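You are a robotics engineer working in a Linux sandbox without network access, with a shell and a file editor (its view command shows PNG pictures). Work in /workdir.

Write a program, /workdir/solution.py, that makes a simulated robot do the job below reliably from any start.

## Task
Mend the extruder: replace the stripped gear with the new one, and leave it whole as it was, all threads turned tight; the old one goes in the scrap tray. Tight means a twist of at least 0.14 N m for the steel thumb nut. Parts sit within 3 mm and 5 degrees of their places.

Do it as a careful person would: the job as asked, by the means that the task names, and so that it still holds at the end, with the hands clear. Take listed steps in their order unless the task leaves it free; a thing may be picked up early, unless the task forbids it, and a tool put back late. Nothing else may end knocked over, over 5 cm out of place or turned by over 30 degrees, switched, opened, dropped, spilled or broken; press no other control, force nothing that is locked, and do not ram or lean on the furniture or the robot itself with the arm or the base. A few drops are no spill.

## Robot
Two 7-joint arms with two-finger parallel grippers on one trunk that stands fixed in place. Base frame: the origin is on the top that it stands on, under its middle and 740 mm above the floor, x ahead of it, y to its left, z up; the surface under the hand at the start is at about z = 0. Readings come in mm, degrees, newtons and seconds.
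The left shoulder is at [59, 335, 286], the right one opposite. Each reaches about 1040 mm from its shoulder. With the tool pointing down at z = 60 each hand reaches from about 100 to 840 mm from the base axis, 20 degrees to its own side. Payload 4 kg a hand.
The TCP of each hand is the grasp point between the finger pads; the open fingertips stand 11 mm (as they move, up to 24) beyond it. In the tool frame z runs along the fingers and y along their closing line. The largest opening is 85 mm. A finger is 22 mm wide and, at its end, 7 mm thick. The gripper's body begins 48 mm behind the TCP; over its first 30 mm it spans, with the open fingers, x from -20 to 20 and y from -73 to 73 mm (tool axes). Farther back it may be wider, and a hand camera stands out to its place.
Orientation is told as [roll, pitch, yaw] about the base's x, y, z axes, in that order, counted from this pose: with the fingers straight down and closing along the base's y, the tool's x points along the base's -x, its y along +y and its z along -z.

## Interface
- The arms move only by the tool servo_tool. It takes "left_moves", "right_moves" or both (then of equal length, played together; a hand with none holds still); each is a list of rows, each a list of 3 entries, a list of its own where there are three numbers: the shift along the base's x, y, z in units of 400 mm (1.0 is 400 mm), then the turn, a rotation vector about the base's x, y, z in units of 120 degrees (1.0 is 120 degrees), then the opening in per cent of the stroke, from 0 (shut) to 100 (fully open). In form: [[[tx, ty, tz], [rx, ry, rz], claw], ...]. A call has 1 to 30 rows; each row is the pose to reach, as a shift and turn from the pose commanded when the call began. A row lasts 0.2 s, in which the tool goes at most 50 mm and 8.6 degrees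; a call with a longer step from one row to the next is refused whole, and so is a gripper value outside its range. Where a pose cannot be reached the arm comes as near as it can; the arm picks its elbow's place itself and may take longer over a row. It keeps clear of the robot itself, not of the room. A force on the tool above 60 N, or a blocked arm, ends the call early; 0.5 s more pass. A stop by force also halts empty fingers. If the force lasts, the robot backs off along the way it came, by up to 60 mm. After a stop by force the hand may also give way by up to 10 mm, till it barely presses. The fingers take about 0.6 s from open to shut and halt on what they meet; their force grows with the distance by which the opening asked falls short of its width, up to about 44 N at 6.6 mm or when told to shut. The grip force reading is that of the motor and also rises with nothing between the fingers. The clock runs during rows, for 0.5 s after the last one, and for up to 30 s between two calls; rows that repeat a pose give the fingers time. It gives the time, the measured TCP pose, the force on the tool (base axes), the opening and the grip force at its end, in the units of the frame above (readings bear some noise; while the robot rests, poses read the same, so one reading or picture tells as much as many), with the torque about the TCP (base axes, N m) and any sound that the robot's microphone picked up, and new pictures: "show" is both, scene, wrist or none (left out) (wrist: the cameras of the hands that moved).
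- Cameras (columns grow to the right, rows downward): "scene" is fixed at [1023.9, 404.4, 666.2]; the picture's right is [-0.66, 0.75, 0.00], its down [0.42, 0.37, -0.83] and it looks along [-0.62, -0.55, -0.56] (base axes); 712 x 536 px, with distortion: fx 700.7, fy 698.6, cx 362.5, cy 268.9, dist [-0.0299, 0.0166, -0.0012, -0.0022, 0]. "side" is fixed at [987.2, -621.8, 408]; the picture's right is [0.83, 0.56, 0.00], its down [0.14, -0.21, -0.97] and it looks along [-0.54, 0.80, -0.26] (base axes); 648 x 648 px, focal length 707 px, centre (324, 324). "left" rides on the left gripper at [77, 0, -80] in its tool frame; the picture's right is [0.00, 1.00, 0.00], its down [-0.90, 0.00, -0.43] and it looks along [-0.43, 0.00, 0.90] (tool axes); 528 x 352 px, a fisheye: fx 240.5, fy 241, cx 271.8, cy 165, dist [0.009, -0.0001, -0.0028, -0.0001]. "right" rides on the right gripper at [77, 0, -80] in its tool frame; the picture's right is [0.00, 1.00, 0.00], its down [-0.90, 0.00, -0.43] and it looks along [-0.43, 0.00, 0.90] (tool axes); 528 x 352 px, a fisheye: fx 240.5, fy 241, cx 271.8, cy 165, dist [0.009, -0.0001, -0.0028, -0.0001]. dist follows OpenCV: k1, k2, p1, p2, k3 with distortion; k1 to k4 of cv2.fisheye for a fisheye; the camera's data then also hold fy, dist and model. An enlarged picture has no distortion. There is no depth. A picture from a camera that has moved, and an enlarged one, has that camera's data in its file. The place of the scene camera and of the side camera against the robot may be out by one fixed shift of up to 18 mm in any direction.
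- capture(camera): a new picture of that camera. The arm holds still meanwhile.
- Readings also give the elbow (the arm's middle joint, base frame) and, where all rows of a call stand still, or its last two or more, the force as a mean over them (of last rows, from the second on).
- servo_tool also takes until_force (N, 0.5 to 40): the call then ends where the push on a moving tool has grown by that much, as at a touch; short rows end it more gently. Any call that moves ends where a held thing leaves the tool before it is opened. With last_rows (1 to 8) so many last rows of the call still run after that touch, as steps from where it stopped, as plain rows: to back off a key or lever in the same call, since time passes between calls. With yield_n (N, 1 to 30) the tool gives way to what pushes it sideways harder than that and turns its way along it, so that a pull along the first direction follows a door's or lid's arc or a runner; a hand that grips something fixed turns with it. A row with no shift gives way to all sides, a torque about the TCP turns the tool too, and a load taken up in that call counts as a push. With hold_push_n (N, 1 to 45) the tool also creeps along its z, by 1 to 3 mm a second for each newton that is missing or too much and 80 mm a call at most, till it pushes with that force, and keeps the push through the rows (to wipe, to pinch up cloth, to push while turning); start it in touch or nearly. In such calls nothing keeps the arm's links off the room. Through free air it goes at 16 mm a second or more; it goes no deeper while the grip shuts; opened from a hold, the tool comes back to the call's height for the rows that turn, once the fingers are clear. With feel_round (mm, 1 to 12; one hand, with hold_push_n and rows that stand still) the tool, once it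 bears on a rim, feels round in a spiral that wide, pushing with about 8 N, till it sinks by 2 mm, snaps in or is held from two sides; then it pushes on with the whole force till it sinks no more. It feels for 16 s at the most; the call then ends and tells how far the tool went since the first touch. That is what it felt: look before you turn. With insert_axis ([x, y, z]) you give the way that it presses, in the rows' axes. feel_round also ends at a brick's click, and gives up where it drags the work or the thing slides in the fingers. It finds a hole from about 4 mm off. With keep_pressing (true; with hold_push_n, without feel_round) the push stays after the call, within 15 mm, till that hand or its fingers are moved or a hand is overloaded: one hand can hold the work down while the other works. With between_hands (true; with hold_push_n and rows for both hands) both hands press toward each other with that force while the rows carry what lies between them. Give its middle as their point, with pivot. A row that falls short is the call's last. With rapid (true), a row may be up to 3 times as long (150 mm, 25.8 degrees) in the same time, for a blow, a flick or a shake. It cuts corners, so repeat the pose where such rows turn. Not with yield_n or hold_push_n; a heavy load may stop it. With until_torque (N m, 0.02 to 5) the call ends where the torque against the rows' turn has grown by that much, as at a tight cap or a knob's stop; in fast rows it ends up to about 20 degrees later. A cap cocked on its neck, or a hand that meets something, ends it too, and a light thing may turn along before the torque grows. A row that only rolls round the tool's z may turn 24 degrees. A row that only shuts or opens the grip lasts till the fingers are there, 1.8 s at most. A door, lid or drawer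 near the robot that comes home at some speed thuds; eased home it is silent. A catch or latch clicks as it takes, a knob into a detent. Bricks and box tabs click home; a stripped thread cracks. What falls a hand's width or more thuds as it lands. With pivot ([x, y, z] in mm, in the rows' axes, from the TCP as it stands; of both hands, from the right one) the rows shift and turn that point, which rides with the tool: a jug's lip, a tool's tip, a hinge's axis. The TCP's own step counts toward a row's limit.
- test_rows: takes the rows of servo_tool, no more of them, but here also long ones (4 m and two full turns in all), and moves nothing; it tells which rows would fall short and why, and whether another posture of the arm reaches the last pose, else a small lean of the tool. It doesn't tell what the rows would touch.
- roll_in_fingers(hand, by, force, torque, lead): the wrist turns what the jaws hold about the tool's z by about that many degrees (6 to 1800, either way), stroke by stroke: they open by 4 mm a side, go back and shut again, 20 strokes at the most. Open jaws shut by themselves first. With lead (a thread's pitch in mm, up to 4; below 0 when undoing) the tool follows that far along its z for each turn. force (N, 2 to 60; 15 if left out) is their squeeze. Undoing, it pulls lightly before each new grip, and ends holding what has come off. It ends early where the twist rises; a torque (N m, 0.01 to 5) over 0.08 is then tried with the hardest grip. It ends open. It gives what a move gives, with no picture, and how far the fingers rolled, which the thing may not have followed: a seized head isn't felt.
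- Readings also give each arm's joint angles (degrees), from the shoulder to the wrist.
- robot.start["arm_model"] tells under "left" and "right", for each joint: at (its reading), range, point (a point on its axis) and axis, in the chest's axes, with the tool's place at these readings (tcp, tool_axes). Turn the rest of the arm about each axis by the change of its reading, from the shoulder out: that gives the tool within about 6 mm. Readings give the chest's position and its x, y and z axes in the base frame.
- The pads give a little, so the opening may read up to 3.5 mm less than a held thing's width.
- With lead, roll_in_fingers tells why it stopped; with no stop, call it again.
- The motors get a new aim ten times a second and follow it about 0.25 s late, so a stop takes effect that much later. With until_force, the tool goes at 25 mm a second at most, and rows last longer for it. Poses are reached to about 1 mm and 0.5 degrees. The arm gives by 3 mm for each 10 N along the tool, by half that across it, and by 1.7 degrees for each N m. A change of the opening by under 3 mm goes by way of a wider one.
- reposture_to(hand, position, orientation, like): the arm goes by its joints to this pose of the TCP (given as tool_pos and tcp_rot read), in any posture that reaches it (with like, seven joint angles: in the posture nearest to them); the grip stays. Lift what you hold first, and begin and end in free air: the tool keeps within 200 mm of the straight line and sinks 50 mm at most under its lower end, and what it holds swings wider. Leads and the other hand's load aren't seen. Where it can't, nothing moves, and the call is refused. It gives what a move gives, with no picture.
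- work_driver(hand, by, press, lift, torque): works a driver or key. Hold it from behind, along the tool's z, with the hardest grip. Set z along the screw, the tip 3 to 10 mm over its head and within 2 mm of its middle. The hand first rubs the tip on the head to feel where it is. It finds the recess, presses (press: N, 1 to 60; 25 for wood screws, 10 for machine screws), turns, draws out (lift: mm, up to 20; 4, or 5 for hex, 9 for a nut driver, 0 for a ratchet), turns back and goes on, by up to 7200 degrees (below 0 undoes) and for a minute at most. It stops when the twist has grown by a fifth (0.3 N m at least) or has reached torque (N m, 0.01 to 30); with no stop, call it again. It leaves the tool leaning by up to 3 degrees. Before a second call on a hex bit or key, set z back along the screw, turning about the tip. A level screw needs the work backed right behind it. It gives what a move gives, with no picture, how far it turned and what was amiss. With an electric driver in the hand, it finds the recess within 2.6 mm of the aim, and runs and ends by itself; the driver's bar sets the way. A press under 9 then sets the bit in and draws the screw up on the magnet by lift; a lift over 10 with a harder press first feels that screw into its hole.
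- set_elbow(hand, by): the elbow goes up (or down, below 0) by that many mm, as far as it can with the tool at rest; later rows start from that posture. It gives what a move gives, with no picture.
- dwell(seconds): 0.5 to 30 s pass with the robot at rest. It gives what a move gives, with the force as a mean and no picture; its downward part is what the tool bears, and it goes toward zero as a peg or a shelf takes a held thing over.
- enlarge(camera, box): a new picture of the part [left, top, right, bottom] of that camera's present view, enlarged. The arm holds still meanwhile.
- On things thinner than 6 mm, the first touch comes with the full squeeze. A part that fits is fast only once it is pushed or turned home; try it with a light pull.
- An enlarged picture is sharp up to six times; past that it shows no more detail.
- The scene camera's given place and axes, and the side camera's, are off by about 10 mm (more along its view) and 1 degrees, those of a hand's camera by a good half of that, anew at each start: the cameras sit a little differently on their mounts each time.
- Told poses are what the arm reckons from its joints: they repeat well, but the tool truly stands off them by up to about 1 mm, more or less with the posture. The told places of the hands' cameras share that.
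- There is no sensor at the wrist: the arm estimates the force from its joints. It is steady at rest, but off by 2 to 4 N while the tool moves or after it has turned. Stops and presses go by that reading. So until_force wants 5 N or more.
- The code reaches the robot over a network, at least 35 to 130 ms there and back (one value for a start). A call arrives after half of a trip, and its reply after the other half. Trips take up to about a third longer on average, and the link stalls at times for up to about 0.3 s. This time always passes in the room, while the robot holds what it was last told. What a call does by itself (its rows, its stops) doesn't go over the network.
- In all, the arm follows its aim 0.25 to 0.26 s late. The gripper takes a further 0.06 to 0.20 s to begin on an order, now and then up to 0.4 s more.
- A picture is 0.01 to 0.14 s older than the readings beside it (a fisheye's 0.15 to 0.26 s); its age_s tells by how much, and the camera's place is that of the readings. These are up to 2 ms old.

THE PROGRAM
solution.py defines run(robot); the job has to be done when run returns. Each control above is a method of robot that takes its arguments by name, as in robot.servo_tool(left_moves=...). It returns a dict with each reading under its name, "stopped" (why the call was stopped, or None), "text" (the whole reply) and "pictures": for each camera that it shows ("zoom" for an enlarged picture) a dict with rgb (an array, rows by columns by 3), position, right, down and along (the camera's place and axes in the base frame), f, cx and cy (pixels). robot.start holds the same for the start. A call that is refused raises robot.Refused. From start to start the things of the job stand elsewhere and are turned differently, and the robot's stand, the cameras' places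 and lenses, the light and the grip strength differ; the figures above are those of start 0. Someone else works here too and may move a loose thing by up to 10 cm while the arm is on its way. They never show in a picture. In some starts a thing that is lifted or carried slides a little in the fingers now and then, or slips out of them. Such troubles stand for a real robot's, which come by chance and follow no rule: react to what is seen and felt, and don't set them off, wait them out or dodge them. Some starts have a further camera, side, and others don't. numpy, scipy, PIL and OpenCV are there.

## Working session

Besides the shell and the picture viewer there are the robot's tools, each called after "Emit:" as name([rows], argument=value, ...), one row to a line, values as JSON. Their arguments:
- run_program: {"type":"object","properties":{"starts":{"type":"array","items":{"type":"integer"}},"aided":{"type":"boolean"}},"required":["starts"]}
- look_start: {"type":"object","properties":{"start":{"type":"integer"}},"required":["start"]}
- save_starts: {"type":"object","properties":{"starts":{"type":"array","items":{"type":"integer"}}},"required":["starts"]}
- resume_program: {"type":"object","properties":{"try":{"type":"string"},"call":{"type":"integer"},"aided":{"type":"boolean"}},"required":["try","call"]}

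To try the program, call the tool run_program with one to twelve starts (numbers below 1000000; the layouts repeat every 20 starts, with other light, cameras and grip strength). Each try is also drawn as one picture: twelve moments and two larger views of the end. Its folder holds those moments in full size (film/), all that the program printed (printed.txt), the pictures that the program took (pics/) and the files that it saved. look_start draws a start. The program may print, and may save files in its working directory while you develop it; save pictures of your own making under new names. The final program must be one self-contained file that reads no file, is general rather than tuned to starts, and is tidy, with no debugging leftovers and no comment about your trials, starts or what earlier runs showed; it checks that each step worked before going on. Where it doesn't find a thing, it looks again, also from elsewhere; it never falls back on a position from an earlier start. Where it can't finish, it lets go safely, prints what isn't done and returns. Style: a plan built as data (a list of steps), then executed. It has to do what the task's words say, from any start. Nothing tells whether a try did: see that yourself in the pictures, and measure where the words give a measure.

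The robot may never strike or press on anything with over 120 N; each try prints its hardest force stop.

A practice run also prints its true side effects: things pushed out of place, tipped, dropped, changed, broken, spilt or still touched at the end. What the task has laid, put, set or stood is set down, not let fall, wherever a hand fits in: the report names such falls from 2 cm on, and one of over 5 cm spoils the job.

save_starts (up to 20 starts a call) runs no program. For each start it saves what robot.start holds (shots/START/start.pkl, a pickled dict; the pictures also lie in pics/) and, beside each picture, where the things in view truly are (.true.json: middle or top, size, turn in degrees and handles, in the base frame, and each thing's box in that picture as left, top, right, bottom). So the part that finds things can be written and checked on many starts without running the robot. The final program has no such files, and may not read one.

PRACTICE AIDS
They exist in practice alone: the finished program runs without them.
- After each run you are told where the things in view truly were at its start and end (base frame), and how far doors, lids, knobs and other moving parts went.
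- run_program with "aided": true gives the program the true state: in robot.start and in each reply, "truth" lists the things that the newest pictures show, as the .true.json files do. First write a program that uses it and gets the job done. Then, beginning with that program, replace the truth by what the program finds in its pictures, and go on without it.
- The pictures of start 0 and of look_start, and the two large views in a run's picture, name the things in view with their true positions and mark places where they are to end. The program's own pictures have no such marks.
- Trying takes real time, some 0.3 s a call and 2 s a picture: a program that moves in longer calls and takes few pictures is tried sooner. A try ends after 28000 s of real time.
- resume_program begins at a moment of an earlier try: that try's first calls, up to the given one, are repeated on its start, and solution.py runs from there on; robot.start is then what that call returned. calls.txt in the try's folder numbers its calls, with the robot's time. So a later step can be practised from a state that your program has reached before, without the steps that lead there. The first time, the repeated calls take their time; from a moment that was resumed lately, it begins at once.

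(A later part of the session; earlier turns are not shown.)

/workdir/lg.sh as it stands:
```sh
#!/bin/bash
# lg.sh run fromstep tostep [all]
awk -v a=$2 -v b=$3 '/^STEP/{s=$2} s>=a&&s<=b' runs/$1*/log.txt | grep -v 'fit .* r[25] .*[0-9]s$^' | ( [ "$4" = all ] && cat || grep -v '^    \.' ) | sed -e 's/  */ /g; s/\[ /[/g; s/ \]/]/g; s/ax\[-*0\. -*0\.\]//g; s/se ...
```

Emit:
run_program(starts=[1,2,5,6,8,9,10,11,12,13,14,15], aided=true)

```text
start 1: the program ran to its end; ended at 523 s after 284 calls; force stops 0; side effects: none; picture: runs/015_start1/film.png
truly, at the start (base frame, mm): new gear middle [667.0, -77.0, 18.0], turned -143.0 degrees; gear housing middle [590.0, -51.0, 66.0], turned 90.0 degrees; housing cover middle [590.0, -50.0, 81.0], turned 90.0 degrees; steel thumb nut middle [604.0, -89.0, 92.0], turned 90.0 degrees; steel thumb nut middle [576.0, -11.0, 92.0], turned 90.0 degrees; scrap tray top [515.0, 115.0, 13.0], turned 90.0 degrees; scrap tray middle [515.0, 115.0, 20.0], turned 90.0 degrees; yellow patch plug middle [488.0, -428.0, 14.0], turned 90.0 degrees; extruder leaflet middle [301.0, -55.0, 133.0], turned 91.0 degrees; extruder motor middle [590.0, -50.0, 53.0], turned 90.0 degrees; yellow patch lead middle [355.0, -428.0, 12.0]; extruder project board middle [590.0, -50.0, 25.0], turned 90.0 degrees; patch lead board middle [355.0, -528.0, 5.0], turned 90.0 degrees; yellow patch plug middle [222.0, -428.0, 14.0], turned 90.0 degrees; blue t-shirt middle [373.0, 423.0, 34.0], its own corners (two of the hem, then the upper outer ends) [[374.0, 492.0, 2.0], [373.0, 436.0, 1.0], [280.0, 395.0, 1.0], [455.0, 482.0, 5.0]], the middle of its top edge [368.0, 332.0, 2.0], 21% lying open
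truly, at the end (base frame, mm): new gear middle [667.0, -77.0, 18.0], turned -143.0 degrees; gear housing middle [500.0, -132.0, 20.0], turned 90.0 degrees; housing cover middle [661.0, -161.0, 14.0], turned 90.0 degrees; steel thumb nut middle [620.0, 50.0, 16.0], turned 131.0 degrees; steel thumb nut middle [590.0, -211.0, 16.0], turned 134.0 degrees; stripped gear middle [479.0, -31.0, 18.0], turned 89.0 degrees; scrap tray top [515.0, 115.0, 13.0], turned 90.0 degrees; extruder motor middle [590.0, -50.0, 53.0], turned 91.0 degrees; extruder project board middle [590.0, -50.0, 25.0], turned 90.0 degrees; extruder leaflet middle [301.0, -55.0, 133.0], turned 91.0 degrees; scrap tray middle [515.0, 115.0, 20.0], turned 90.0 degrees; blue t-shirt middle [373.0, 423.0, 34.0], its own corners (two of the hem, then the upper outer ends) [[374.0, 492.0, 2.0], [373.0, 436.0, 1.0], [280.0, 395.0, 1.0], [455.0, 482.0, 5.0]], the middle of its top edge [368.0, 332.0, 2.0], 21% lying open; yellow patch plug middle [488.0, -428.0, 14.0], turned 90.0 degrees; yellow patch lead middle [355.0, -428.0, 12.0]
put the stripped gear in the scrap tray: something is in the way of the old gear
put the stripped gear in the scrap tray: something is in the way of the old gear
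put the stripped gear in the scrap tray: something is in the way of the old gear
put the stripped gear in the scrap tray: something is in the way of the old gear
put the stripped gear in the scrap tray: something is in the way of the old gear
Not done from: put the stripped gear in the scrap tray

start 2: the program ran to its end; ended at 883 s after 390 calls; force stops 0; side effects: none; picture: runs/015_start2/film.png
truly, at the start (base frame, mm): new gear middle [553.0, -64.0, 18.0], turned -76.0 degrees; gear housing middle [590.0, 49.0, 66.0], turned 90.0 degrees; housing cover middle [590.0, 50.0, 81.0], turned 90.0 degrees; steel thumb nut middle [604.0, 11.0, 92.0], turned 90.0 degrees; steel thumb nut middle [576.0, 89.0, 92.0], turned 90.0 degrees; scrap tray top [515.0, 215.0, 13.0], turned 90.0 degrees; extruder leaflet middle [300.0, 13.0, 133.0], turned 80.0 degrees; scrap tray middle [515.0, 215.0, 20.0], turned 90.0 degrees; yellow patch plug middle [488.0, -328.0, 14.0], turned 90.0 degrees; yellow patch lead middle [355.0, -328.0, 12.0]; extruder motor middle [590.0, 50.0, 53.0], turned 90.0 degrees; extruder project board middle [590.0, 50.0, 25.0], turned 90.0 degrees; blue t-shirt middle [373.0, 523.0, 34.0], its own corners (two of the hem, then the upper outer ends) [[373.0, 592.0, 2.0], [373.0, 536.0, 1.0], [279.0, 496.0, 1.0], [455.0, 583.0, 5.0]], the middle of its top edge [368.0, 432.0, 2.0], 21% lying open; yellow patch plug middle [222.0, -328.0, 14.0], turned 90.0 degrees; patch lead board middle [355.0, -428.0, 5.0], turned 90.0 degrees
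truly, at the end (base frame, mm): new gear middle [590.0, 62.0, 66.0], turned -75.0 degrees; gear housing middle [591.0, 49.0, 66.0], turned 90.0 degrees; housing cover middle [591.0, 51.0, 81.0], turned 90.0 degrees; steel thumb nut middle [604.0, 11.0, 92.0], turned 89.0 degrees; steel thumb nut middle [576.0, 89.0, 92.0], turned 90.0 degrees; stripped gear middle [521.0, 203.0, 22.0], turned 56.0 degrees; scrap tray top [515.0, 215.0, 13.0], turned 90.0 degrees; extruder motor middle [590.0, 50.0, 53.0], turned 90.0 degrees; extruder project board middle [590.0, 50.0, 25.0], turned 90.0 degrees; extruder leaflet middle [300.0, 13.0, 133.0], turned 80.0 degrees; scrap tray middle [515.0, 215.0, 20.0], turned 90.0 degrees; blue t-shirt middle [373.0, 523.0, 34.0], its own corners (two of the hem, then the upper outer ends) [[373.0, 592.0, 2.0], [373.0, 536.0, 1.0], [279.0, 496.0, 1.0], [455.0, 583.0, 5.0]], the middle of its top edge [368.0, 432.0, 2.0], 21% lying open; yellow patch plug middle [488.0, -328.0, 14.0], turned 90.0 degrees; yellow patch lead middle [355.0, -328.0, 12.0]
put the gear housing back: a move was cut short (stopped in row 7 (right hand): the held thing left the tool; the commanded pose is now the measured one)
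put the cover back: the cover is no longer where it was
done 390 883.2

start 5: the program ran to its end; ended at 731 s after 453 calls; force stops 0; side effects: none; picture: runs/015_start5/film.png
truly, at the start (base frame, mm): new gear middle [471.0, 6.0, 18.0], turned -167.0 degrees; gear housing middle [540.0, -1.0, 66.0], turned 90.0 degrees; housing cover middle [540.0, 0.0, 81.0], turned 90.0 degrees; steel thumb nut middle [554.0, -39.0, 92.0], turned 90.0 degrees; steel thumb nut middle [526.0, 39.0, 92.0], turned 90.0 degrees; scrap tray top [658.0, -44.0, 13.0], turned -61.0 degrees; extruder motor middle [540.0, 0.0, 53.0], turned 90.0 degrees; extruder leaflet middle [256.0, 20.0, 133.0], turned 84.0 degrees; extruder project board middle [540.0, 0.0, 25.0], turned 90.0 degrees; yellow patch plug middle [438.0, -378.0, 14.0], turned 90.0 degrees; yellow patch lead middle [305.0, -378.0, 12.0]; scrap tray middle [658.0, -44.0, 20.0], turned -61.0 degrees; blue t-shirt middle [323.0, 473.0, 34.0], its own corners (two of the hem, then the upper outer ends) [[324.0, 542.0, 2.0], [323.0, 486.0, 1.0], [230.0, 445.0, 1.0], [405.0, 532.0, 5.0]], the middle of its top edge [318.0, 382.0, 2.0], 21% lying open; yellow patch plug middle [172.0, -378.0, 14.0], turned 90.0 degrees; patch lead board middle [305.0, -478.0, 5.0], turned 90.0 degrees
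truly, at the end (base frame, mm): new gear middle [541.0, 12.0, 66.0], turned -92.0 degrees; gear housing middle [541.0, -1.0, 66.0], turned 90.0 degrees; housing cover middle [494.0, 51.0, 16.0], turned 82.0 degrees; steel thumb nut middle [580.0, 100.0, 16.0], turned 129.0 degrees; steel thumb nut middle [560.0, 140.0, 16.0], turned 134.0 degrees; stripped gear middle [649.0, -35.0, 22.0], turned 61.0 degrees; scrap tray top [658.0, -44.0, 13.0], turned -61.0 degrees; extruder motor middle [541.0, 0.0, 53.0], turned 90.0 degrees; extruder project board middle [540.0, 0.0, 25.0], turned 90.0 degrees; scrap tray middle [658.0, -44.0, 20.0], turned -61.0 degrees; extruder leaflet middle [256.0, 20.0, 133.0], turned 84.0 degrees; blue t-shirt middle [323.0, 473.0, 34.0], its own corners (two of the hem, then the upper outer ends) [[324.0, 542.0, 2.0], [323.0, 486.0, 1.0], [230.0, 445.0, 1.0], [405.0, 532.0, 5.0]], the middle of its top edge [318.0, 382.0, 2.0], 21% lying open
put the cover back: the cover is -1.7 mm above its seat
put the cover back: a move was cut short (stopped in row 5 (right hand): the held thing left the tool; the commanded pose is now the measured one)
put the cover back: the cover is not to be seen
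put the cover back: the cover is not to be seen
put the cover back: the cover is not to be seen
Not done from: put the cover back

start 6: the program ran to its end; ended at 837 s after 376 calls; force stops 0; side effects: none; picture: runs/015_start6/film.png
truly, at the start (base frame, mm): new gear middle [701.0, -129.0, 18.0], turned 16.0 degrees; gear housing middle [590.0, -51.0, 66.0], turned 90.0 degrees; housing cover middle [590.0, -50.0, 81.0], turned 90.0 degrees; steel thumb nut middle [604.0, -89.0, 92.0], turned 90.0 degrees; steel thumb nut middle [576.0, -11.0, 92.0], turned 90.0 degrees; scrap tray top [515.0, 115.0, 13.0], turned 90.0 degrees; extruder leaflet middle [302.0, -56.0, 133.0], turned 88.0 degrees; scrap tray middle [515.0, 115.0, 20.0], turned 90.0 degrees; extruder motor middle [590.0, -50.0, 53.0], turned 90.0 degrees; extruder project board middle [590.0, -50.0, 25.0], turned 90.0 degrees; yellow patch plug middle [488.0, -428.0, 14.0], turned 90.0 degrees; yellow patch lead middle [355.0, -428.0, 12.0]; yellow patch plug middle [222.0, -428.0, 14.0], turned 90.0 degrees; blue t-shirt middle [373.0, 423.0, 34.0], its own corners (two of the hem, then the upper outer ends) [[373.0, 492.0, 2.0], [373.0, 436.0, 1.0], [279.0, 396.0, 1.0], [455.0, 483.0, 5.0]], the middle of its top edge [368.0, 332.0, 2.0], 21% lying open; patch lead board middle [355.0, -528.0, 5.0], turned 90.0 degrees
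truly, at the end (base frame, mm): new gear middle [590.0, -39.0, 66.0], turned 76.0 degrees; gear housing middle [590.0, -52.0, 66.0], turned 90.0 degrees; housing cover middle [590.0, -52.0, 81.0], turned 90.0 degrees; steel thumb nut middle [604.0, -90.0, 92.0], turned 85.0 degrees; steel thumb nut middle [576.0, -12.0, 92.0], turned 84.0 degrees; stripped gear middle [521.0, 103.0, 22.0], turned 31.0 degrees; scrap tray top [515.0, 115.0, 13.0], turned 90.0 degrees; extruder motor middle [590.0, -51.0, 53.0], turned 90.0 degrees; extruder project board middle [590.0, -50.0, 25.0], turned 90.0 degrees; extruder leaflet middle [302.0, -56.0, 133.0], turned 88.0 degrees; blue t-shirt middle [373.0, 423.0, 34.0], its own corners (two of the hem, then the upper outer ends) [[373.0, 492.0, 2.0], [373.0, 436.0, 1.0], [279.0, 396.0, 1.0], [455.0, 483.0, 5.0]], the middle of its top edge [368.0, 332.0, 2.0], 21% lying open; scrap tray middle [515.0, 115.0, 20.0], turned 90.0 degrees; yellow patch plug middle [488.0, -428.0, 14.0], turned 90.0 degrees; yellow patch lead middle [355.0, -428.0, 12.0]
fit the new gear: the new gear is no longer where it was
done 376 836.5

start 8: the program ran to its end; ended at 800 s after 357 calls; force stops 0; side effects: none; picture: runs/015_start8/film.png
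truly, at the start (base frame, mm): new gear middle [529.0, -154.0, 18.0], turned -58.0 degrees; gear housing middle [540.0, -1.0, 66.0], turned 90.0 degrees; housing cover middle [540.0, 0.0, 81.0], turned 90.0 degrees; steel thumb nut middle [554.0, -39.0, 92.0], turned 90.0 degrees; steel thumb nut middle [526.0, 39.0, 92.0], turned 90.0 degrees; scrap tray top [516.0, 114.0, 13.0], turned 90.0 degrees; yellow patch plug middle [438.0, -378.0, 14.0], turned 90.0 degrees; yellow patch lead middle [305.0, -378.0, 12.0]; extruder motor middle [540.0, 0.0, 53.0], turned 90.0 degrees; scrap tray middle [516.0, 114.0, 20.0], turned 90.0 degrees; extruder leaflet middle [243.0, -38.0, 133.0], turned 87.0 degrees; extruder project board middle [540.0, 0.0, 25.0], turned 90.0 degrees; patch lead board middle [305.0, -478.0, 5.0], turned 90.0 degrees; yellow patch plug middle [172.0, -378.0, 14.0], turned 90.0 degrees
truly, at the end (base frame, mm): new gear middle [540.0, 12.0, 66.0], turned -58.0 degrees; gear housing middle [540.0, 0.0, 66.0], turned 90.0 degrees; housing cover middle [540.0, 1.0, 81.0], turned 90.0 degrees; steel thumb nut middle [554.0, -39.0, 92.0], turned 84.0 degrees; steel thumb nut middle [526.0, 39.0, 92.0], turned 85.0 degrees; stripped gear middle [519.0, 103.0, 22.0], turned 136.0 degrees; scrap tray top [516.0, 114.0, 13.0], turned 90.0 degrees; extruder motor middle [540.0, 0.0, 53.0], turned 90.0 degrees; extruder project board middle [540.0, 0.0, 25.0], turned 90.0 degrees; scrap tray middle [516.0, 114.0, 20.0], turned 90.0 degrees; extruder leaflet middle [243.0, -38.0, 133.0], turned 87.0 degrees; blue t-shirt middle [323.0, 473.0, 34.0], its own corners (two of the hem, then the upper outer ends) [[324.0, 542.0, 2.0], [323.0, 486.0,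 1.0], [230.0, 445.0, 1.0], [405.0, 532.0, 5.0]], the middle of its top edge [318.0, 382.0, 2.0], 21% lying open; yellow patch plug middle [438.0, -378.0, 14.0], turned 90.0 degrees; yellow patch lead middle [305.0, -378.0, 12.0]
done 357 799.8

start 9: the program ran to its end; ended at 819 s after 377 calls; force stops 0; side effects: none; picture: runs/015_start9/film.png
truly, at the start (base frame, mm): new gear middle [532.0, -142.0, 18.0], turned -136.0 degrees; gear housing middle [540.0, -1.0, 66.0], turned 90.0 degrees; housing cover middle [540.0, 0.0, 81.0], turned 90.0 degrees; steel thumb nut middle [554.0, -39.0, 92.0], turned 90.0 degrees; steel thumb nut middle [526.0, 39.0, 92.0], turned 90.0 degrees; scrap tray top [442.0, -29.0, 13.0], turned -174.0 degrees; yellow patch plug middle [438.0, -378.0, 14.0], turned 90.0 degrees; extruder motor middle [540.0, 0.0, 53.0], turned 90.0 degrees; extruder leaflet middle [256.0, 17.0, 133.0], turned 92.0 degrees; scrap tray middle [442.0, -29.0, 20.0], turned -174.0 degrees; extruder project board middle [540.0, 0.0, 25.0], turned 90.0 degrees; yellow patch lead middle [305.0, -378.0, 12.0]; patch lead board middle [305.0, -478.0, 5.0], turned 90.0 degrees; blue t-shirt middle [323.0, 473.0, 34.0], its own corners (two of the hem, then the upper outer ends) [[324.0, 542.0, 2.0], [323.0, 486.0, 1.0], [230.0, 445.0, 1.0], [405.0, 532.0, 5.0]], the middle of its top edge [318.0, 382.0, 2.0], 21% lying open; yellow patch plug middle [172.0, -378.0, 14.0], turned 90.0 degrees
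truly, at the end (base frame, mm): new gear middle [540.0, 12.0, 66.0], turned -156.0 degrees; gear housing middle [541.0, -1.0, 66.0], turned 90.0 degrees; housing cover middle [541.0, -1.0, 81.0], turned 90.0 degrees; steel thumb nut middle [554.0, -39.0, 92.0], turned 81.0 degrees; steel thumb nut middle [526.0, 39.0, 92.0], turned 84.0 degrees; stripped gear middle [454.0, -26.0, 22.0], turned 136.0 degrees; scrap tray top [442.0, -29.0, 13.0], turned -174.0 degrees; extruder motor middle [540.0, 0.0, 53.0], turned 90.0 degrees; extruder project board middle [540.0, 0.0, 25.0], turned 90.0 degrees; scrap tray middle [442.0, -29.0, 20.0], turned -174.0 degrees; extruder leaflet middle [256.0, 17.0, 133.0], turned 92.0 degrees; blue t-shirt middle [323.0, 473.0, 34.0], its own corners (two of the hem, then the upper outer ends) [[324.0, 542.0, 2.0], [323.0, 486.0, 1.0], [230.0, 445.0, 1.0], [405.0, 532.0, 5.0]], the middle of its top edge [318.0, 382.0, 2.0], 21% lying open; yellow patch plug middle [438.0, -378.0, 14.0], turned 90.0 degrees; yellow patch lead middle [305.0, -378.0, 12.0]
screw the first thumb nut tight: a move was cut short (stopped in row 7 (right hand): the held thing left the tool; the commanded pose is now the measured one)
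done 377 819.5

start 10: the program ran to its end; ended at 776 s after 349 calls; force stops 0; side effects: none; picture: runs/015_start10/film.png
truly, at the start (base frame, mm): new gear middle [725.0, -226.0, 18.0], turned -166.0 degrees; gear housing middle [590.0, -101.0, 66.0], turned 90.0 degrees; housing cover middle [590.0, -100.0, 81.0], turned 90.0 degrees; steel thumb nut middle [604.0, -139.0, 92.0], turned 90.0 degrees; steel thumb nut middle [576.0, -61.0, 92.0], turned 90.0 degrees; scrap tray top [534.0, 22.0, 13.0], turned -77.0 degrees; scrap tray middle [534.0, 22.0, 20.0], turned -77.0 degrees; extruder leaflet middle [302.0, -94.0, 133.0], turned 83.0 degrees; extruder motor middle [590.0, -100.0, 53.0], turned 90.0 degrees; extruder project board middle [590.0, -100.0, 25.0], turned 90.0 degrees; blue t-shirt middle [373.0, 373.0, 34.0], its own corners (two of the hem, then the upper outer ends) [[373.0, 442.0, 2.0], [373.0, 386.0, 1.0], [279.0, 346.0, 1.0], [455.0, 433.0, 5.0]], the middle of its top edge [368.0, 282.0, 2.0], 21% lying open; yellow patch lead middle [355.0, -478.0, 12.0]; yellow patch plug middle [488.0, -478.0, 14.0], turned 90.0 degrees; yellow patch plug middle [222.0, -478.0, 14.0], turned 90.0 degrees
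truly, at the end (base frame, mm): new gear middle [589.0, -88.0, 66.0], turned -164.0 degrees; gear housing middle [590.0, -101.0, 66.0], turned 91.0 degrees; housing cover middle [590.0, -100.0, 81.0], turned 91.0 degrees; steel thumb nut middle [604.0, -139.0, 92.0], turned 84.0 degrees; steel thumb nut middle [575.0, -61.0, 92.0], turned 87.0 degrees; stripped gear middle [540.0, 11.0, 22.0], turned 151.0 degrees; scrap tray top [534.0, 22.0, 13.0], turned -77.0 degrees; extruder motor middle [590.0, -100.0, 53.0], turned 90.0 degrees; extruder project board middle [590.0, -100.0, 25.0], turned 90.0 degrees; scrap tray middle [534.0, 22.0, 20.0], turned -77.0 degrees; extruder leaflet middle [302.0, -94.0, 133.0], turned 83.0 degrees; blue t-shirt middle [373.0, 373.0, 34.0], its own corners (two of the hem, then the upper outer ends) [[373.0, 442.0, 2.0], [373.0, 386.0, 1.0], [279.0, 346.0, 1.0], [455.0, 433.0, 5.0]], the middle of its top edge [368.0, 282.0, 2.0], 21% lying open; yellow patch plug middle [488.0, -478.0, 14.0], turned 90.0 degrees; yellow patch lead middle [355.0, -478.0, 12.0]
done 349 775.9

start 11: the program ran to its end; ended at 779 s after 346 calls; force stops 0; side effects: none; picture: runs/015_start11/film.png
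truly, at the start (base frame, mm): new gear middle [558.0, -87.0, 18.0], turned 1.0 degrees; gear housing middle [540.0, -1.0, 66.0], turned 90.0 degrees; housing cover middle [540.0, 0.0, 81.0], turned 90.0 degrees; steel thumb nut middle [554.0, -39.0, 92.0], turned 90.0 degrees; steel thumb nut middle [526.0, 39.0, 92.0], turned 90.0 degrees; scrap tray top [513.0, 134.0, 13.0], turned 35.0 degrees; scrap tray middle [513.0, 134.0, 20.0], turned 35.0 degrees; extruder leaflet middle [243.0, 20.0, 133.0], turned 98.0 degrees; extruder motor middle [540.0, 0.0, 53.0], turned 90.0 degrees; extruder project board middle [540.0, 0.0, 25.0], turned 90.0 degrees; yellow patch plug middle [438.0, -378.0, 14.0], turned 90.0 degrees; yellow patch lead middle [305.0, -378.0, 12.0]
truly, at the end (base frame, mm): new gear middle [541.0, 11.0, 66.0], turned 1.0 degrees; gear housing middle [540.0, -2.0, 66.0], turned 91.0 degrees; housing cover middle [540.0, -1.0, 81.0], turned 90.0 degrees; steel thumb nut middle [554.0, -39.0, 92.0], turned 84.0 degrees; steel thumb nut middle [527.0, 39.0, 92.0], turned 85.0 degrees; stripped gear middle [511.0, 127.0, 22.0], turned 106.0 degrees; scrap tray top [513.0, 134.0, 13.0], turned 35.0 degrees; extruder motor middle [540.0, 0.0, 53.0], turned 90.0 degrees; extruder project board middle [540.0, 0.0, 25.0], turned 90.0 degrees; scrap tray middle [513.0, 134.0, 20.0], turned 35.0 degrees; blue t-shirt middle [323.0, 473.0, 34.0], its own corners (two of the hem, then the upper outer ends) [[324.0, 542.0, 2.0], [323.0, 486.0, 1.0], [230.0, 445.0, 1.0], [405.0, 532.0, 5.0]], the middle of its top edge [318.0, 382.0, 2.0], 21% lying open; extruder leaflet middle [243.0, 20.0, 133.0], turned 98.0 degrees; yellow patch plug middle [438.0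, -378.0, 14.0], turned 90.0 degrees; yellow patch lead middle [305.0, -378.0, 12.0]
done 346 779.4

start 12: the program ran to its end; ended at 795 s after 369 calls; force stops 0; side effects: none; picture: runs/015_start12/film.png
truly, at the start (base frame, mm): new gear middle [654.0, -76.0, 18.0], turned 78.0 degrees; gear housing middle [590.0, -51.0, 66.0], turned 90.0 degrees; housing cover middle [590.0, -50.0, 81.0], turned 90.0 degrees; steel thumb nut middle [604.0, -89.0, 92.0], turned 90.0 degrees; steel thumb nut middle [576.0, -11.0, 92.0], turned 90.0 degrees; scrap tray top [532.0, 78.0, 13.0], turned -27.0 degrees; extruder leaflet middle [296.0, -74.0, 133.0], turned 86.0 degrees; scrap tray middle [532.0, 78.0, 20.0], turned -27.0 degrees; extruder motor middle [590.0, -50.0, 53.0], turned 90.0 degrees; blue t-shirt middle [373.0, 423.0, 34.0], its own corners (two of the hem, then the upper outer ends) [[374.0, 492.0, 2.0], [373.0, 436.0, 1.0], [280.0, 395.0, 1.0], [455.0, 482.0, 5.0]], the middle of its top edge [368.0, 332.0, 2.0], 21% lying open; extruder project board middle [590.0, -50.0, 25.0], turned 90.0 degrees; yellow patch plug middle [488.0, -428.0, 14.0], turned 90.0 degrees; yellow patch lead middle [355.0, -428.0, 12.0]
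truly, at the end (base frame, mm): new gear middle [590.0, -38.0, 66.0], turned -110.0 degrees; gear housing middle [590.0, -50.0, 66.0], turned 89.0 degrees; housing cover middle [590.0, -49.0, 81.0], turned 89.0 degrees; steel thumb nut middle [604.0, -89.0, 92.0], turned 80.0 degrees; steel thumb nut middle [576.0, -11.0, 92.0], turned 84.0 degrees; stripped gear middle [538.0, 65.0, 22.0], turned 61.0 degrees; scrap tray top [532.0, 78.0, 13.0], turned -27.0 degrees; extruder motor middle [590.0, -50.0, 53.0], turned 90.0 degrees; extruder project board middle [590.0, -50.0, 25.0], turned 90.0 degrees; scrap tray middle [532.0, 78.0, 20.0], turned -27.0 degrees; extruder leaflet middle [296.0, -74.0, 133.0], turned 86.0 degrees; blue t-shirt middle [373.0, 423.0, 34.0], its own corners (two of the hem, then the upper outer ends) [[374.0, 492.0, 2.0], [373.0, 436.0, 1.0], [280.0, 395.0, 1.0], [455.0, 482.0, 5.0]], the middle of its top edge [368.0, 332.0, 2.0], 21% lying open; yellow patch plug middle [488.0, -428.0, 14.0], turned 90.0 degrees; yellow patch lead middle [355.0, -428.0, 12.0]
fit the new gear: a move was cut short (stopped in row 3 (right hand): the held thing left the tool; the commanded pose is now the measured one)
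done 369 795.2

start 13: the program ran to its end; ended at 803 s after 375 calls; force stops 0; side effects: none; picture: runs/015_start13/film.png
truly, at the start (base frame, mm): new gear middle [670.0, -131.0, 9.0], turned 46.0 degrees; gear housing middle [490.0, -51.0, 66.0], turned 90.0 degrees; housing cover middle [490.0, -50.0, 81.0], turned 90.0 degrees; steel thumb nut middle [504.0, -89.0, 92.0], turned 90.0 degrees; steel thumb nut middle [476.0, -11.0, 92.0], turned 90.0 degrees; scrap tray top [415.0, 115.0, 13.0], turned 90.0 degrees; extruder motor middle [490.0, -50.0, 53.0], turned 90.0 degrees; yellow patch plug middle [388.0, -428.0, 14.0], turned 90.0 degrees; extruder leaflet middle [194.0, -25.0, 133.0], turned 87.0 degrees; scrap tray middle [415.0, 115.0, 20.0], turned 90.0 degrees; extruder project board middle [490.0, -50.0, 25.0], turned 90.0 degrees; yellow patch lead middle [255.0, -428.0, 12.0]; patch lead board middle [255.0, -528.0, 5.0], turned 90.0 degrees
truly, at the end (base frame, mm): new gear middle [490.0, -38.0, 66.0], turned 46.0 degrees; gear housing middle [490.0, -51.0, 66.0], turned 90.0 degrees; housing cover middle [490.0, -51.0, 81.0], turned 90.0 degrees; steel thumb nut middle [503.0, -89.0, 92.0], turned 66.0 degrees; steel thumb nut middle [476.0, -11.0, 92.0], turned 70.0 degrees; stripped gear middle [421.0, 104.0, 22.0], turned 30.0 degrees; scrap tray top [415.0, 115.0, 13.0], turned 90.0 degrees; extruder motor middle [490.0, -50.0, 53.0], turned 90.0 degrees; extruder project board middle [490.0, -50.0, 25.0], turned 90.0 degrees; blue t-shirt middle [273.0, 423.0, 34.0], its own corners (two of the hem, then the upper outer ends) [[274.0, 492.0, 2.0], [273.0, 436.0, 1.0], [180.0, 395.0, 1.0], [355.0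, 482.0, 5.0]], the middle of its top edge [268.0, 332.0, 2.0], 21% lying open; extruder leaflet middle [194.0, -25.0, 133.0], turned 87.0 degrees; scrap tray middle [415.0, 115.0, 20.0], turned 90.0 degrees; yellow patch plug middle [388.0, -428.0, 14.0], turned 90.0 degrees; yellow patch lead middle [255.0, -428.0, 12.0]
put the gear housing back: the housing is no longer where it was
done 375 803.2

start 14: the program ran to its end; ended at 806 s after 360 calls; force stops 0; side effects: none; picture: runs/015_start14/film.png
truly, at the start (base frame, mm): new gear middle [519.0, -138.0, 18.0], turned 175.0 degrees; gear housing middle [490.0, -51.0, 66.0], turned 90.0 degrees; housing cover middle [490.0, -50.0, 81.0], turned 90.0 degrees; steel thumb nut middle [504.0, -89.0, 92.0], turned 90.0 degrees; steel thumb nut middle [476.0, -11.0, 92.0], turned 90.0 degrees; scrap tray top [415.0, 115.0, 13.0], turned 90.0 degrees; extruder motor middle [490.0, -50.0, 53.0], turned 90.0 degrees; extruder project board middle [490.0, -50.0, 25.0], turned 90.0 degrees; extruder leaflet middle [216.0, -25.0, 133.0], turned 88.0 degrees; yellow patch plug middle [388.0, -428.0, 14.0], turned 90.0 degrees; scrap tray middle [415.0, 115.0, 20.0], turned 90.0 degrees; yellow patch lead middle [255.0, -428.0, 12.0]
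truly, at the end (base frame, mm): new gear middle [489.0, -39.0, 66.0], turned 168.0 degrees; gear housing middle [490.0, -52.0, 66.0], turned 90.0 degrees; housing cover middle [490.0, -51.0, 81.0], turned 90.0 degrees; steel thumb nut middle [504.0, -90.0, 92.0], turned 83.0 degrees; steel thumb nut middle [476.0, -12.0, 92.0], turned 82.0 degrees; stripped gear middle [420.0, 102.0, 22.0], turned -163.0 degrees; scrap tray top [415.0, 115.0, 13.0], turned 90.0 degrees; extruder motor middle [490.0, -51.0, 53.0], turned 90.0 degrees; extruder project board middle [490.0, -50.0, 25.0], turned 90.0 degrees; extruder leaflet middle [216.0, -25.0, 133.0], turned 88.0 degrees; blue t-shirt middle [273.0, 423.0, 34.0], its own corners (two of the hem, then the upper outer ends) [[274.0, 492.0, 2.0], [273.0, 436.0, 1.0], [180.0, 395.0, 1.0], [355.0, 482.0, 5.0]], the middle of its top edge [268.0, 332.0, 2.0], 21% lying open; scrap tray middle [415.0, 115.0, 20.0], turned 90.0 degrees; yellow patch plug middle [388.0, -428.0, 14.0], turned 90.0 degrees; yellow patch lead middle [255.0, -428.0, 12.0]
done 360 806.0

start 15: the program ran to its end; ended at 878 s after 378 calls; force stops 0; side effects: none; picture: runs/015_start15/film.png
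truly, at the start (base frame, mm): new gear middle [690.0, -142.0, 18.0], turned 147.0 degrees; gear housing middle [590.0, 49.0, 66.0], turned 90.0 degrees; housing cover middle [590.0, 50.0, 81.0], turned 90.0 degrees; steel thumb nut middle [604.0, 11.0, 92.0], turned 90.0 degrees; steel thumb nut middle [576.0, 89.0, 92.0], turned 90.0 degrees; scrap tray top [596.0, 187.0, 13.0], turned -124.0 degrees; extruder leaflet middle [306.0, 9.0, 133.0], turned 96.0 degrees; yellow patch plug middle [488.0, -328.0, 14.0], turned 90.0 degrees; yellow patch lead middle [355.0, -328.0, 12.0]; scrap tray middle [596.0, 187.0, 20.0], turned -124.0 degrees; extruder motor middle [590.0, 50.0, 53.0], turned 90.0 degrees; yellow patch plug middle [222.0, -328.0, 14.0], turned 90.0 degrees; extruder project board middle [590.0, 50.0, 25.0], turned 90.0 degrees; patch lead board middle [355.0, -428.0, 5.0], turned 90.0 degrees; blue t-shirt middle [373.0, 523.0, 34.0], its own corners (two of the hem, then the upper outer ends) [[373.0, 592.0, 2.0], [373.0, 536.0, 1.0], [279.0, 496.0, 1.0], [455.0, 583.0, 5.0]], the middle of its top edge [368.0, 432.0, 2.0], 21% lying open
truly, at the end (base frame, mm): new gear middle [590.0, 62.0, 66.0], turned 144.0 degrees; gear housing middle [591.0, 50.0, 66.0], turned 90.0 degrees; housing cover middle [591.0, 50.0, 81.0], turned 90.0 degrees; steel thumb nut middle [604.0, 11.0, 92.0], turned 125.0 degrees; steel thumb nut middle [576.0, 89.0, 92.0], turned 41.0 degrees; stripped gear middle [591.0, 175.0, 22.0], turned 104.0 degrees; scrap tray top [596.0, 187.0, 13.0], turned -124.0 degrees; extruder motor middle [590.0, 50.0, 53.0], turned 90.0 degrees; extruder project board middle [590.0, 50.0, 25.0], turned 90.0 degrees; extruder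 leaflet middle [306.0, 9.0, 133.0], turned 96.0 degrees; scrap tray middle [596.0, 187.0, 20.0], turned -124.0 degrees; blue t-shirt middle [373.0, 523.0, 34.0], its own corners (two of the hem, then the upper outer ends) [[373.0, 592.0, 2.0], [373.0, 536.0, 1.0], [279.0, 496.0, 1.0], [455.0, 583.0, 5.0]], the middle of its top edge [368.0, 432.0, 2.0], 21% lying open; yellow patch plug middle [488.0, -328.0, 14.0], turned 90.0 degrees; yellow patch lead middle [355.0, -328.0, 12.0]
screw the second thumb nut tight: the second nut does not go on
done 378 877.6
```

```bash
cd /workdir; for s in 2 6 13 15; do echo == $s; grep -E ' roll_' runs/015_start$s/log.txt | grep 'torque' | sed -e 's/  */ /g; s/\[ /[/g; s/ \]/]/g; s/{.*}//' | cut -c1-420; done
```

```text
== 2
 . 330 roll_ t692.1 [576.1 89.3 111.9] [-0.2 0.2 16.6] F [0.9 -6.3 3.4] Tz -0.06 op 33.6 0.0 j7 135.6  the twist at the wrist rose to the torque asked for ['fingers rolled: 45.0', 'strokes: 2']
 . 331 roll_ t703.4 [575.9 89. 111.9] [-0.1 0.1 10.4] F [0.9 -3.1 2.5] Tz -0.03 op 32.4 0.2 j7 129.7  the twist at the wrist rose to the torque asked for ['fingers rolled: 2.0', 'strokes: 2']
 . 374 roll_ t849.3 [605. 11.5 111.] [0. 0.2 11.3] F [0.6 -3. 4.5] Tz -0.05 op 32.4 0.1 j7 132.9  the twist at the wrist rose to the torque asked for ['fingers rolled: 2.0', 'strokes: 2']
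 . 375 roll_ t862.0 [604.4 10.8 110.1] [-0.2 0.5 -20.2] F [0. -2.5 3.3] Tz -0.08 op 32.4 0.0 j7 103.5  the twist at the wrist rose to the torque asked for ['fingers rolled: 22.0', 'strokes: 2']
== 6
 . 316 roll_ t653.6 [576.4 -11.1 111.1] [-0.1 0.2 11.5] F [-0.7 -1. -3.3] Tz -0.1 op 32.5 0.0 j7 130.1  the twist at the wrist rose to the torque asked for ['fingers rolled: 2.0', 'strokes: 2']
 . 317 roll_ t664.9 [576.3 -11.1 110.5] [0. 0.4 5.1] F [-0.6 -1.3 -0.2] Tz -0.06 op 32.5 0.1 j7 124.5  the twist at the wrist rose to the torque asked for ['fingers rolled: 2.0', 'strokes: 2']
 . 360 roll_ t804.4 [603.6 -89.5 112.] [-0.1 -0.2 9.7] F [-1. -0.9 -0.6] Tz -0.11 op 32.5 0.0 j7 131.4  the twist at the wrist rose to the torque asked for ['fingers rolled: 2.0', 'strokes: 2']
 . 361 roll_ t815.8 [603.1 -89.7 111.9] [-0.3 -0.2 3.5] F [-2.5 -1.1 -2.1] Tz -0.16 op 32.5 0.0 j7 125.8  the twist at the wrist rose to the torque asked for ['fingers rolled: 2.0', 'strokes: 2']
== 13
 . 314 roll_ t623.5 [475.2 -11.3 112.4] [-0.2 -0.2 -1.8] F [0.4 4.7 -1.2] Tz -0.08 op 33.2 0.0 j7 100.3  the twist at the wrist rose to the torque asked for ['fingers rolled: 11.0', 'strokes: 2']
 . 315 roll_ t634.8 [475.1 -11.2 112.6] [-0.2 -0.1 -8.5] F [-0.2 3.6 -0.6] Tz 0.07 op 32.5 0.0 j7 94.7  the twist at the wrist rose to the torque asked for ['fingers rolled: 2.0', 'strokes: 2']
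 . 359 roll_ t769.8 [503.3 -90.6 111.] [0.6 -0.4 -5.4] F [0.4 3.2 -0.1] Tz -0.1 op 33.2 0.0 j7 108.2  the twist at the wrist rose to the torque asked for ['fingers rolled: 22.0', 'strokes: 2']
 . 360 roll_ t781.1 [503.3 -89.8 110.7] [0.4 -0.3 -12.1] F [1.5 2.9 -0.8] Tz -0.04 op 32.0 0.0 j7 102.5  the twist at the wrist rose to the torque asked for ['fingers rolled: 2.0', 'strokes: 2']
== 15
 . 318 roll_ t685.5 [579.2 89.8 113.2] [-0.3 0.4 -0.4] F [1.9 -0.1 -2.9] Tz 0.4 op 33.1 0.1 j7 122.0  the twist at the wrist rose to the torque asked for ['fingers rolled: 18.0', 'strokes: 2']
 . 319 roll_ t696.8 [579.6 89.6 113.1] [-0.5 0.5 -7.1] F [0.4 1.7 -1.9] Tz 0.41 op 32.4 0.1 j7 115.9  the twist at the wrist rose to the torque asked for ['fingers rolled: 2.0', 'strokes: 2']
 . 362 roll_ t845.3 [604.4 10.3 111.9] [-0.2 0.1 -7.8] F [1.8 1.9 -5.] Tz 0.67 op 33.1 0.0 j7 113.4  the twist at the wrist rose to the torque asked for ['fingers rolled: 22.0', 'strokes: 2']
 . 363 roll_ t856.6 [604.7 10.6 111.9] [-0.1 -0.1 -13.3] F [-0.1 2.1 -4.3] Tz 0.4 op 32.4 0.0 j7 108.3  the twist at the wrist rose to the torque asked for ['fingers rolled: 2.0', 'strokes: 2']
```

```bash
cd /workdir && W=240 ./lg.sh 015_start15 11 12 | grep -v ' r[5] '| head -50; echo; W=200 ./lg.sh 015_start1 7 7 all | head -34
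```

```text
STEP 11 screw the second thumb nut tight call 259 t 515.9 cpu 30
 fit 262 cover r10 [592.54 49.48 76.62] y-0.8  s0.93 0.2s
 MEASURE cover True [592.54 49.47 77.] y-0.8  [([591.0, 50.0, 82.0], 90.0, 0, [77.0, 86.0])]
 POSTS second nut [578.45 88.6 86.] y-0.0  seat [579.1 88.67 86.] y-0.8  last [578.45 88.6 0.] y-0.8  s0.87
 fit 265 second nut r10 [589.45 -112.13 7.95] y-1.1  s0.84 0.1s
 MEASURE second nut True [589.46 -112.05 9.] y-1.0  [([479.0, 138.0, 16.0], 130.0, 0, [9.0, 22.0]), ([589.0, -111.0, 16.0], 125.0, 0, [9.0, 22.0])]
 fit 268 second nut r3 [589.6 -112.12 9.] y-1.0  s0.71 0.1s
 FEEL short -0.10
 fit 271 second nut r2 [590.04 -111.9 9.] y-0.9  s0.74 0.1s
 PICK second nut True [-0.04 0.3 -25.79] y89.2 ax[-0. -0.1] [([479.0, 138.0, 16.0], 130.0, 0, [9.0, 22.0]), ([589.0, -111.0, 16.0], 126.0, 0, [9.0, 22.0])]
 steady 275 second nut [-0.04 0.3 -25.79] y89.2 ax[-0. -0.1] free [578.48 86.5 99.07] y-1.9 ax[0.1 1.2] s0.84 now [578.66 88.24 101.11] y-1.8  [([479.0, 138.0, 16.0], 130.0, 0, [9.0, 22.0]), ([578.0, 89.0, 107.0], 125.0, 0, [101.0, 114.0])]
 FEEL short 2.00
!! screw the second thumb nut tight: the second nut does not go on
 FEEL short 0.11
 fit 287 cover r10 [592.2 48.85 76.35] y-0.9  s0.94 0.2s
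 MEASURE cover True [592.21 48.8 77.] y-0.9  [([591.0, 50.0, 82.0], 90.0, 0, [77.0, 86.0])]
 POSTS second nut [578.37 88.31 86.] y-0.0  seat [578.84 88.02 86.] y-0.9  last [578.37 88.31 0.] y-0.9  s0.88
 fit 290 second nut r10 [592.14 -110.34 7.91] y-0.9  s0.86 0.1s
 MEASURE second nut True [592.14 -110.24 9.] y-0.9  [([479.0, 138.0, 16.0], 130.0, 0, [9.0, 22.0]), ([592.0, -109.0, 16.0], 125.0, 0, [9.0, 22.0])]
 fit 293 second nut r3 [591.95 -110.23 9.] y-0.9  s0.70 0.1s
 FEEL short 0.00
 fit 296 second nut r2 [592.31 -110.55 9.] y-0.9  s0.76 0.1s
 PICK second nut True [0.33 0.18 -25.81] y89.3 ax[0.1 -0.1] [([479.0, 138.0, 16.0], 130.0, 0, [9.0, 22.0]), ([592.0, -109.0, 16.0], 126.0, 1, [9.0, 23.0])]
 steady 300 second nut [0.33 0.18 -25.81] y89.3 ax[0.1 -0.1] free [577.98 84.6 97.76] y-1.4 ax[0.1 3.] s0.85 now [577.93 87.72 101.09] y-1.4  [([479.0, 138.0, 16.0], 130.0, 0, [9.0, 22.0]), ([578.0, 88.0, 108.0], 125.0, 1, [101.0, 114.0])]
 FEEL short 0.49
 fit 325 second nut r7 [576.74 88.8 86.] y-7.1  s0.72 0.1s
 fit 328 second nut r7 [576.31 88.77 86.] y-7.1  s0.74 0.1s
 SEAT second nut [576.52 88.79 85.62] y-7.1  [([479.0, 138.0, 16.0], 130.0, 0, [9.0, 22.0]), ([577.0, 89.0, 92.0], 41.0, 0, [86.0, 99.0])]
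STEP 12 screw the first thumb nut tight call 328 t 710.3 cpu 33
 fit 331 cover r10 [593.11 49.2 76.89] y-1.0  s0.94 0.1s
 MEASURE cover True [593.11 49.2 77.] y-1.0  [([592.0, 50.0, 81.0], 90.0, 0, [77.0, 86.0])]
 POSTS first nut [605.61 9.82 86.] y-0.0  seat [606.4 9.95 86.] y-1.0  last [605.61 9.82 0.] y-1.0  s0.64
 fit 334 first nut r10 [480.01 137.03 8.78] y-0.8  s0.98 0.1s
 MEASURE first nut True [480.01 137.06 9.] y-0.7  [([479.0, 138.0, 16.0], 130.0, 0, [9.0, 22.0]), ([577.0, 89.0, 92.0], 41.0, 0, [86.0, 99.0])]
 fit 337 first nut r3 [479.52 137.21 9.] y-0.7  s0.84 0.1s
 FEEL short -0.19
 fit 340 first nut r2 [480.12 136.9 9.] y-0.7  s0.77 0.1s
 PICK first nut True [-0.27 0.26 -25.5] y134.1 ax[0.4 -0.] [([480.0, 137.0, 16.0], 129.0, 0, [9.0, 22.0]), ([577.0, 89.0, 92.0], 41.0, 0, [86.0, 99.0])]
 steady 344 first nut [-0.27 0.26 -25.5] y134.1 ax[0.4 -0.] free [605.15 7.55 99.16] y43.3 ax[-0.3 1.7] s0.81 now [605.34 9.43 101.] y43.2 ax[-0.4 -0.1] [([605.0, 10.0, 108.0], 173.0, 1, [101.0, 114.0]), ([577.0, 89.0, 92.0], 41.0, 0, [86.0
 FEEL short -0.40
 fit 369 first nut r7 [604.41 11.46 86.] y-13.2  s0.84 0.1s
 fit 372 first nut r7 [603.95 10.91 86.] y-13.2  s0.70 0.1s
 SEAT first nut [604.18 11.19 85.61] y-13.2  [([604.0, 11.0, 92.0], 125.0, 0, [86.0, 99.0]), ([576.0, 89.0, 92.0], 41.0, 0, [86.0, 99.0])]

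STEP 7 put the stripped gear in the scrap tray call 153 t 342.9 cpu 20
 . 154 t345.3 [515. 30.4 133.9] [-0.1 -0.1 -90.1] F [0.6 -0.4 -0.1] Tz 0.05 op 65.2 0.0 j7 85.2 ('d', [14.9, 215.3, 0.1], 0) 
 fit 155 tray r10 [515.11 91.95 8.21] y0.3  s0.56 0.4s
 MEASURE tray True [515.22 92.1 9.] y0.7  [([515.0, 115.0, 20.0], 90.0, 0, [9.0, 31.0])]
 . 156 t347.6 [589.4 -94.2 134.7] [-0.1 0. -90.1] F [1.8 -0.5 0.] Tz 0.0 op 65.2 0.0 j7 99.3 ('d', [74.1, -123.8, 0.1], 0) 
 fit 157 old gear r10 [589.54 -37.81 57.09] y2.4  s0.71 0.4s
 MEASURE old gear True [589.55 -37.86 56.7] y2.4  [([590.0, -38.0, 66.0], 91.0, 0, [57.0, 76.0])]
 . 158 t349.5 [589. -37.6 134.1] [-0.1 -0.1 -90.1] F [0.2 -0.2 -0.5] Tz -0.01 op 26.4 0.2 j7 91.6 ('d', [0.3, 56.1, -0.2], 0) 
 . 159 t350.8 [589. -38.1 105.7] [-0.1 0. -90.1] F [0.9 0.6 -1.2] Tz 0.06 op 26.4 0.1 j7 92.5 ('d', [0.2, -0.1, -28.9], 0) 
 fit 160 old gear r3 [589.97 -38.54 56.7] y2.4  s0.59 0.2s
 . 161 t353.0 [589.9 -38.2 87.3] [-0.1 0. -90.1] F [0.2 -0.8 1.2] Tz 0.01 op 26.4 0.0 j7 93.0 ('d', [0.6, -0.6, -17.9], 0) {'uf': 6.0} 
 FEEL short -0.27
 . 162 t354.0 [589.9 -38.2 87.3] [-0.1 0. -89.6] F [0.4 -0.7 1.2] Tz -0.02 op 12.8 32.4 j7 93.5 ('d', [0.0, 0.0, 0.0], 0) 
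 fit 163 old gear r2 [589.67 -38.42 56.7] y-0.3  s0.53 0.2s
 PICK old gear True [0.14 0.04 -30.4] y89.4 ax[-0. -0.1] [([590.0, -38.0, 67.0], 91.0, 0, [57.0, 76.0])]
 . 164 t356.2 [590.2 -38.3 108.3] [-0.1 0. -89.6] F [-1.1 0.1 -0.6] Tz 0.0 op 12.8 33.2 j7 93.0 ('d', [0.0, 0.0, 20.6], 0) {'uf': 12.0} 
 . 165 t357.5 [589.8 -38. 141.9] [-0.1 0. -89.6] F [-0.2 0.3 -0.6] Tz -0.05 op 12.8 32.4 j7 91.3 ('d', [0.0, 0.0, 34.2], 0) 
 . 166 t359.1 [515. 36.9 142.4] [0.1 0. -89.8] F [-0.2 0.2 -0.5] Tz -0.01 op 12.8 33.0 j7 84.2 ('d', [-74.7, 75.4, 0.2], 0) 
 fit 167 tray r10 [515.38 92.01 8.33] y0.3  s0.57 0.3s
 MEASURE tray True [515.48 91.99 9.] y0.6  [([515.0, 115.0, 20.0], 90.0, 0, [9.0, 31.0])]
 . 168 t361.2 [515.6 37.9 142.4] [0.2 -0.2 -149.9] F [-1.1 0.2 -0.5] Tz -0.05 op 12.8 33.4 j7 27.7 ('d', [-0.0, -0.0, 0.0], -60) 
 . 169 t362.5 [521. 79.9 142.4] [0.1 -0.1 -149.9] F [-1.6 -1. -0.4] Tz -0.11 op 12.8 32.8 j7 20.3 ('d', [5.6, 43.1, -0.0], 0) 
 . 170 t364.1 [520.4 80.5 71.3] [0.1 -0.1 -149.9] F [-2.1 -0.1 -0.8] Tz -0.06 op 12.8 33.0 j7 22.7 ('d', [-0.1, 0.1, -71.0], 0) 
 . 171 t365.9 [521.3 80.3 61.] [0.2 -0.1 -149.9] F [0.5 0.2 0.8] Tz -0.07 op 12.8 32.4 j7 23.2 ('d', [0.1, -0.2, -32.0], 0) {'uf': 6.0} stopped in row 6 : the force on the tool changed by as much as w
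 . 172 t367.1 [521.5 80.6 61.] [0.1 -0.1 -149.9] F [-0.4 0.2 0.] Tz -0.01 op 12.8 33.0 j7 23.1 ('d', [-0.6, -0.2, -21.6], 0) {'uf': 6.0} stopped in row 3 : the force on the tool changed by as much as 
 FEEL short 17.60
!! put the stripped gear in the scrap tray: something is in the way of the old gear
 . 173 t368.8 [521.2 80.3 142.5] [-0.1 0.3 -150.4] F [-0.3 -0.9 -1.1] Tz 0.04 op 12.8 32.9 j7 20.1 ('d', [0.0, 0.0, 81.5], 0) 
 . 174 t370.5 [521.6 80.5 142.6] [0. -0.1 -90.] F [1.3 0.2 0.2] Tz 0.13 op 12.8 33.3 j7 65.5 ('d', [-0.0, -0.0, 0.0], 60) 
 . 175 t372.0 [478.5 -31.2 142.3] [-0.2 0. -90.1] F [1.3 0.4 -0.2] Tz 0.09 op 12.8 32.5 j7 76.6 ('d', [-42.0, -111.1, -0.1], 0) 
 . 176 t373.8 [479.3 -31.1 61.2] [-0.2 0. -90.2] F [0.9 -0.5 1.6] Tz 0.2 op 12.8 32.3 j7 80.3 ('d', [0.4, 0.2, -81.0], 0) 
 . 177 t376.6 [479.4 -30.5 39.2] [-0.2 0. -90.1] F [0.3 -0.2 -1.3] Tz -0.05 op 12.8 32.7 j7 80.9 ('d', [0.0, 0.2, -25.9], 0) {'uf': 6.0} stopped in row 11 : the force on the tool changed by as much as
 FEEL short -0.20
 . 178 t377.5 [479.4 -30.5 39.1] [-0.2 0. -90.1] F [0.6 0.1 -1.9] Tz -0.02 op 26.1 0.0 j7 80.9 ('d', [0.0, 0.0, 0.0], 0) 
```

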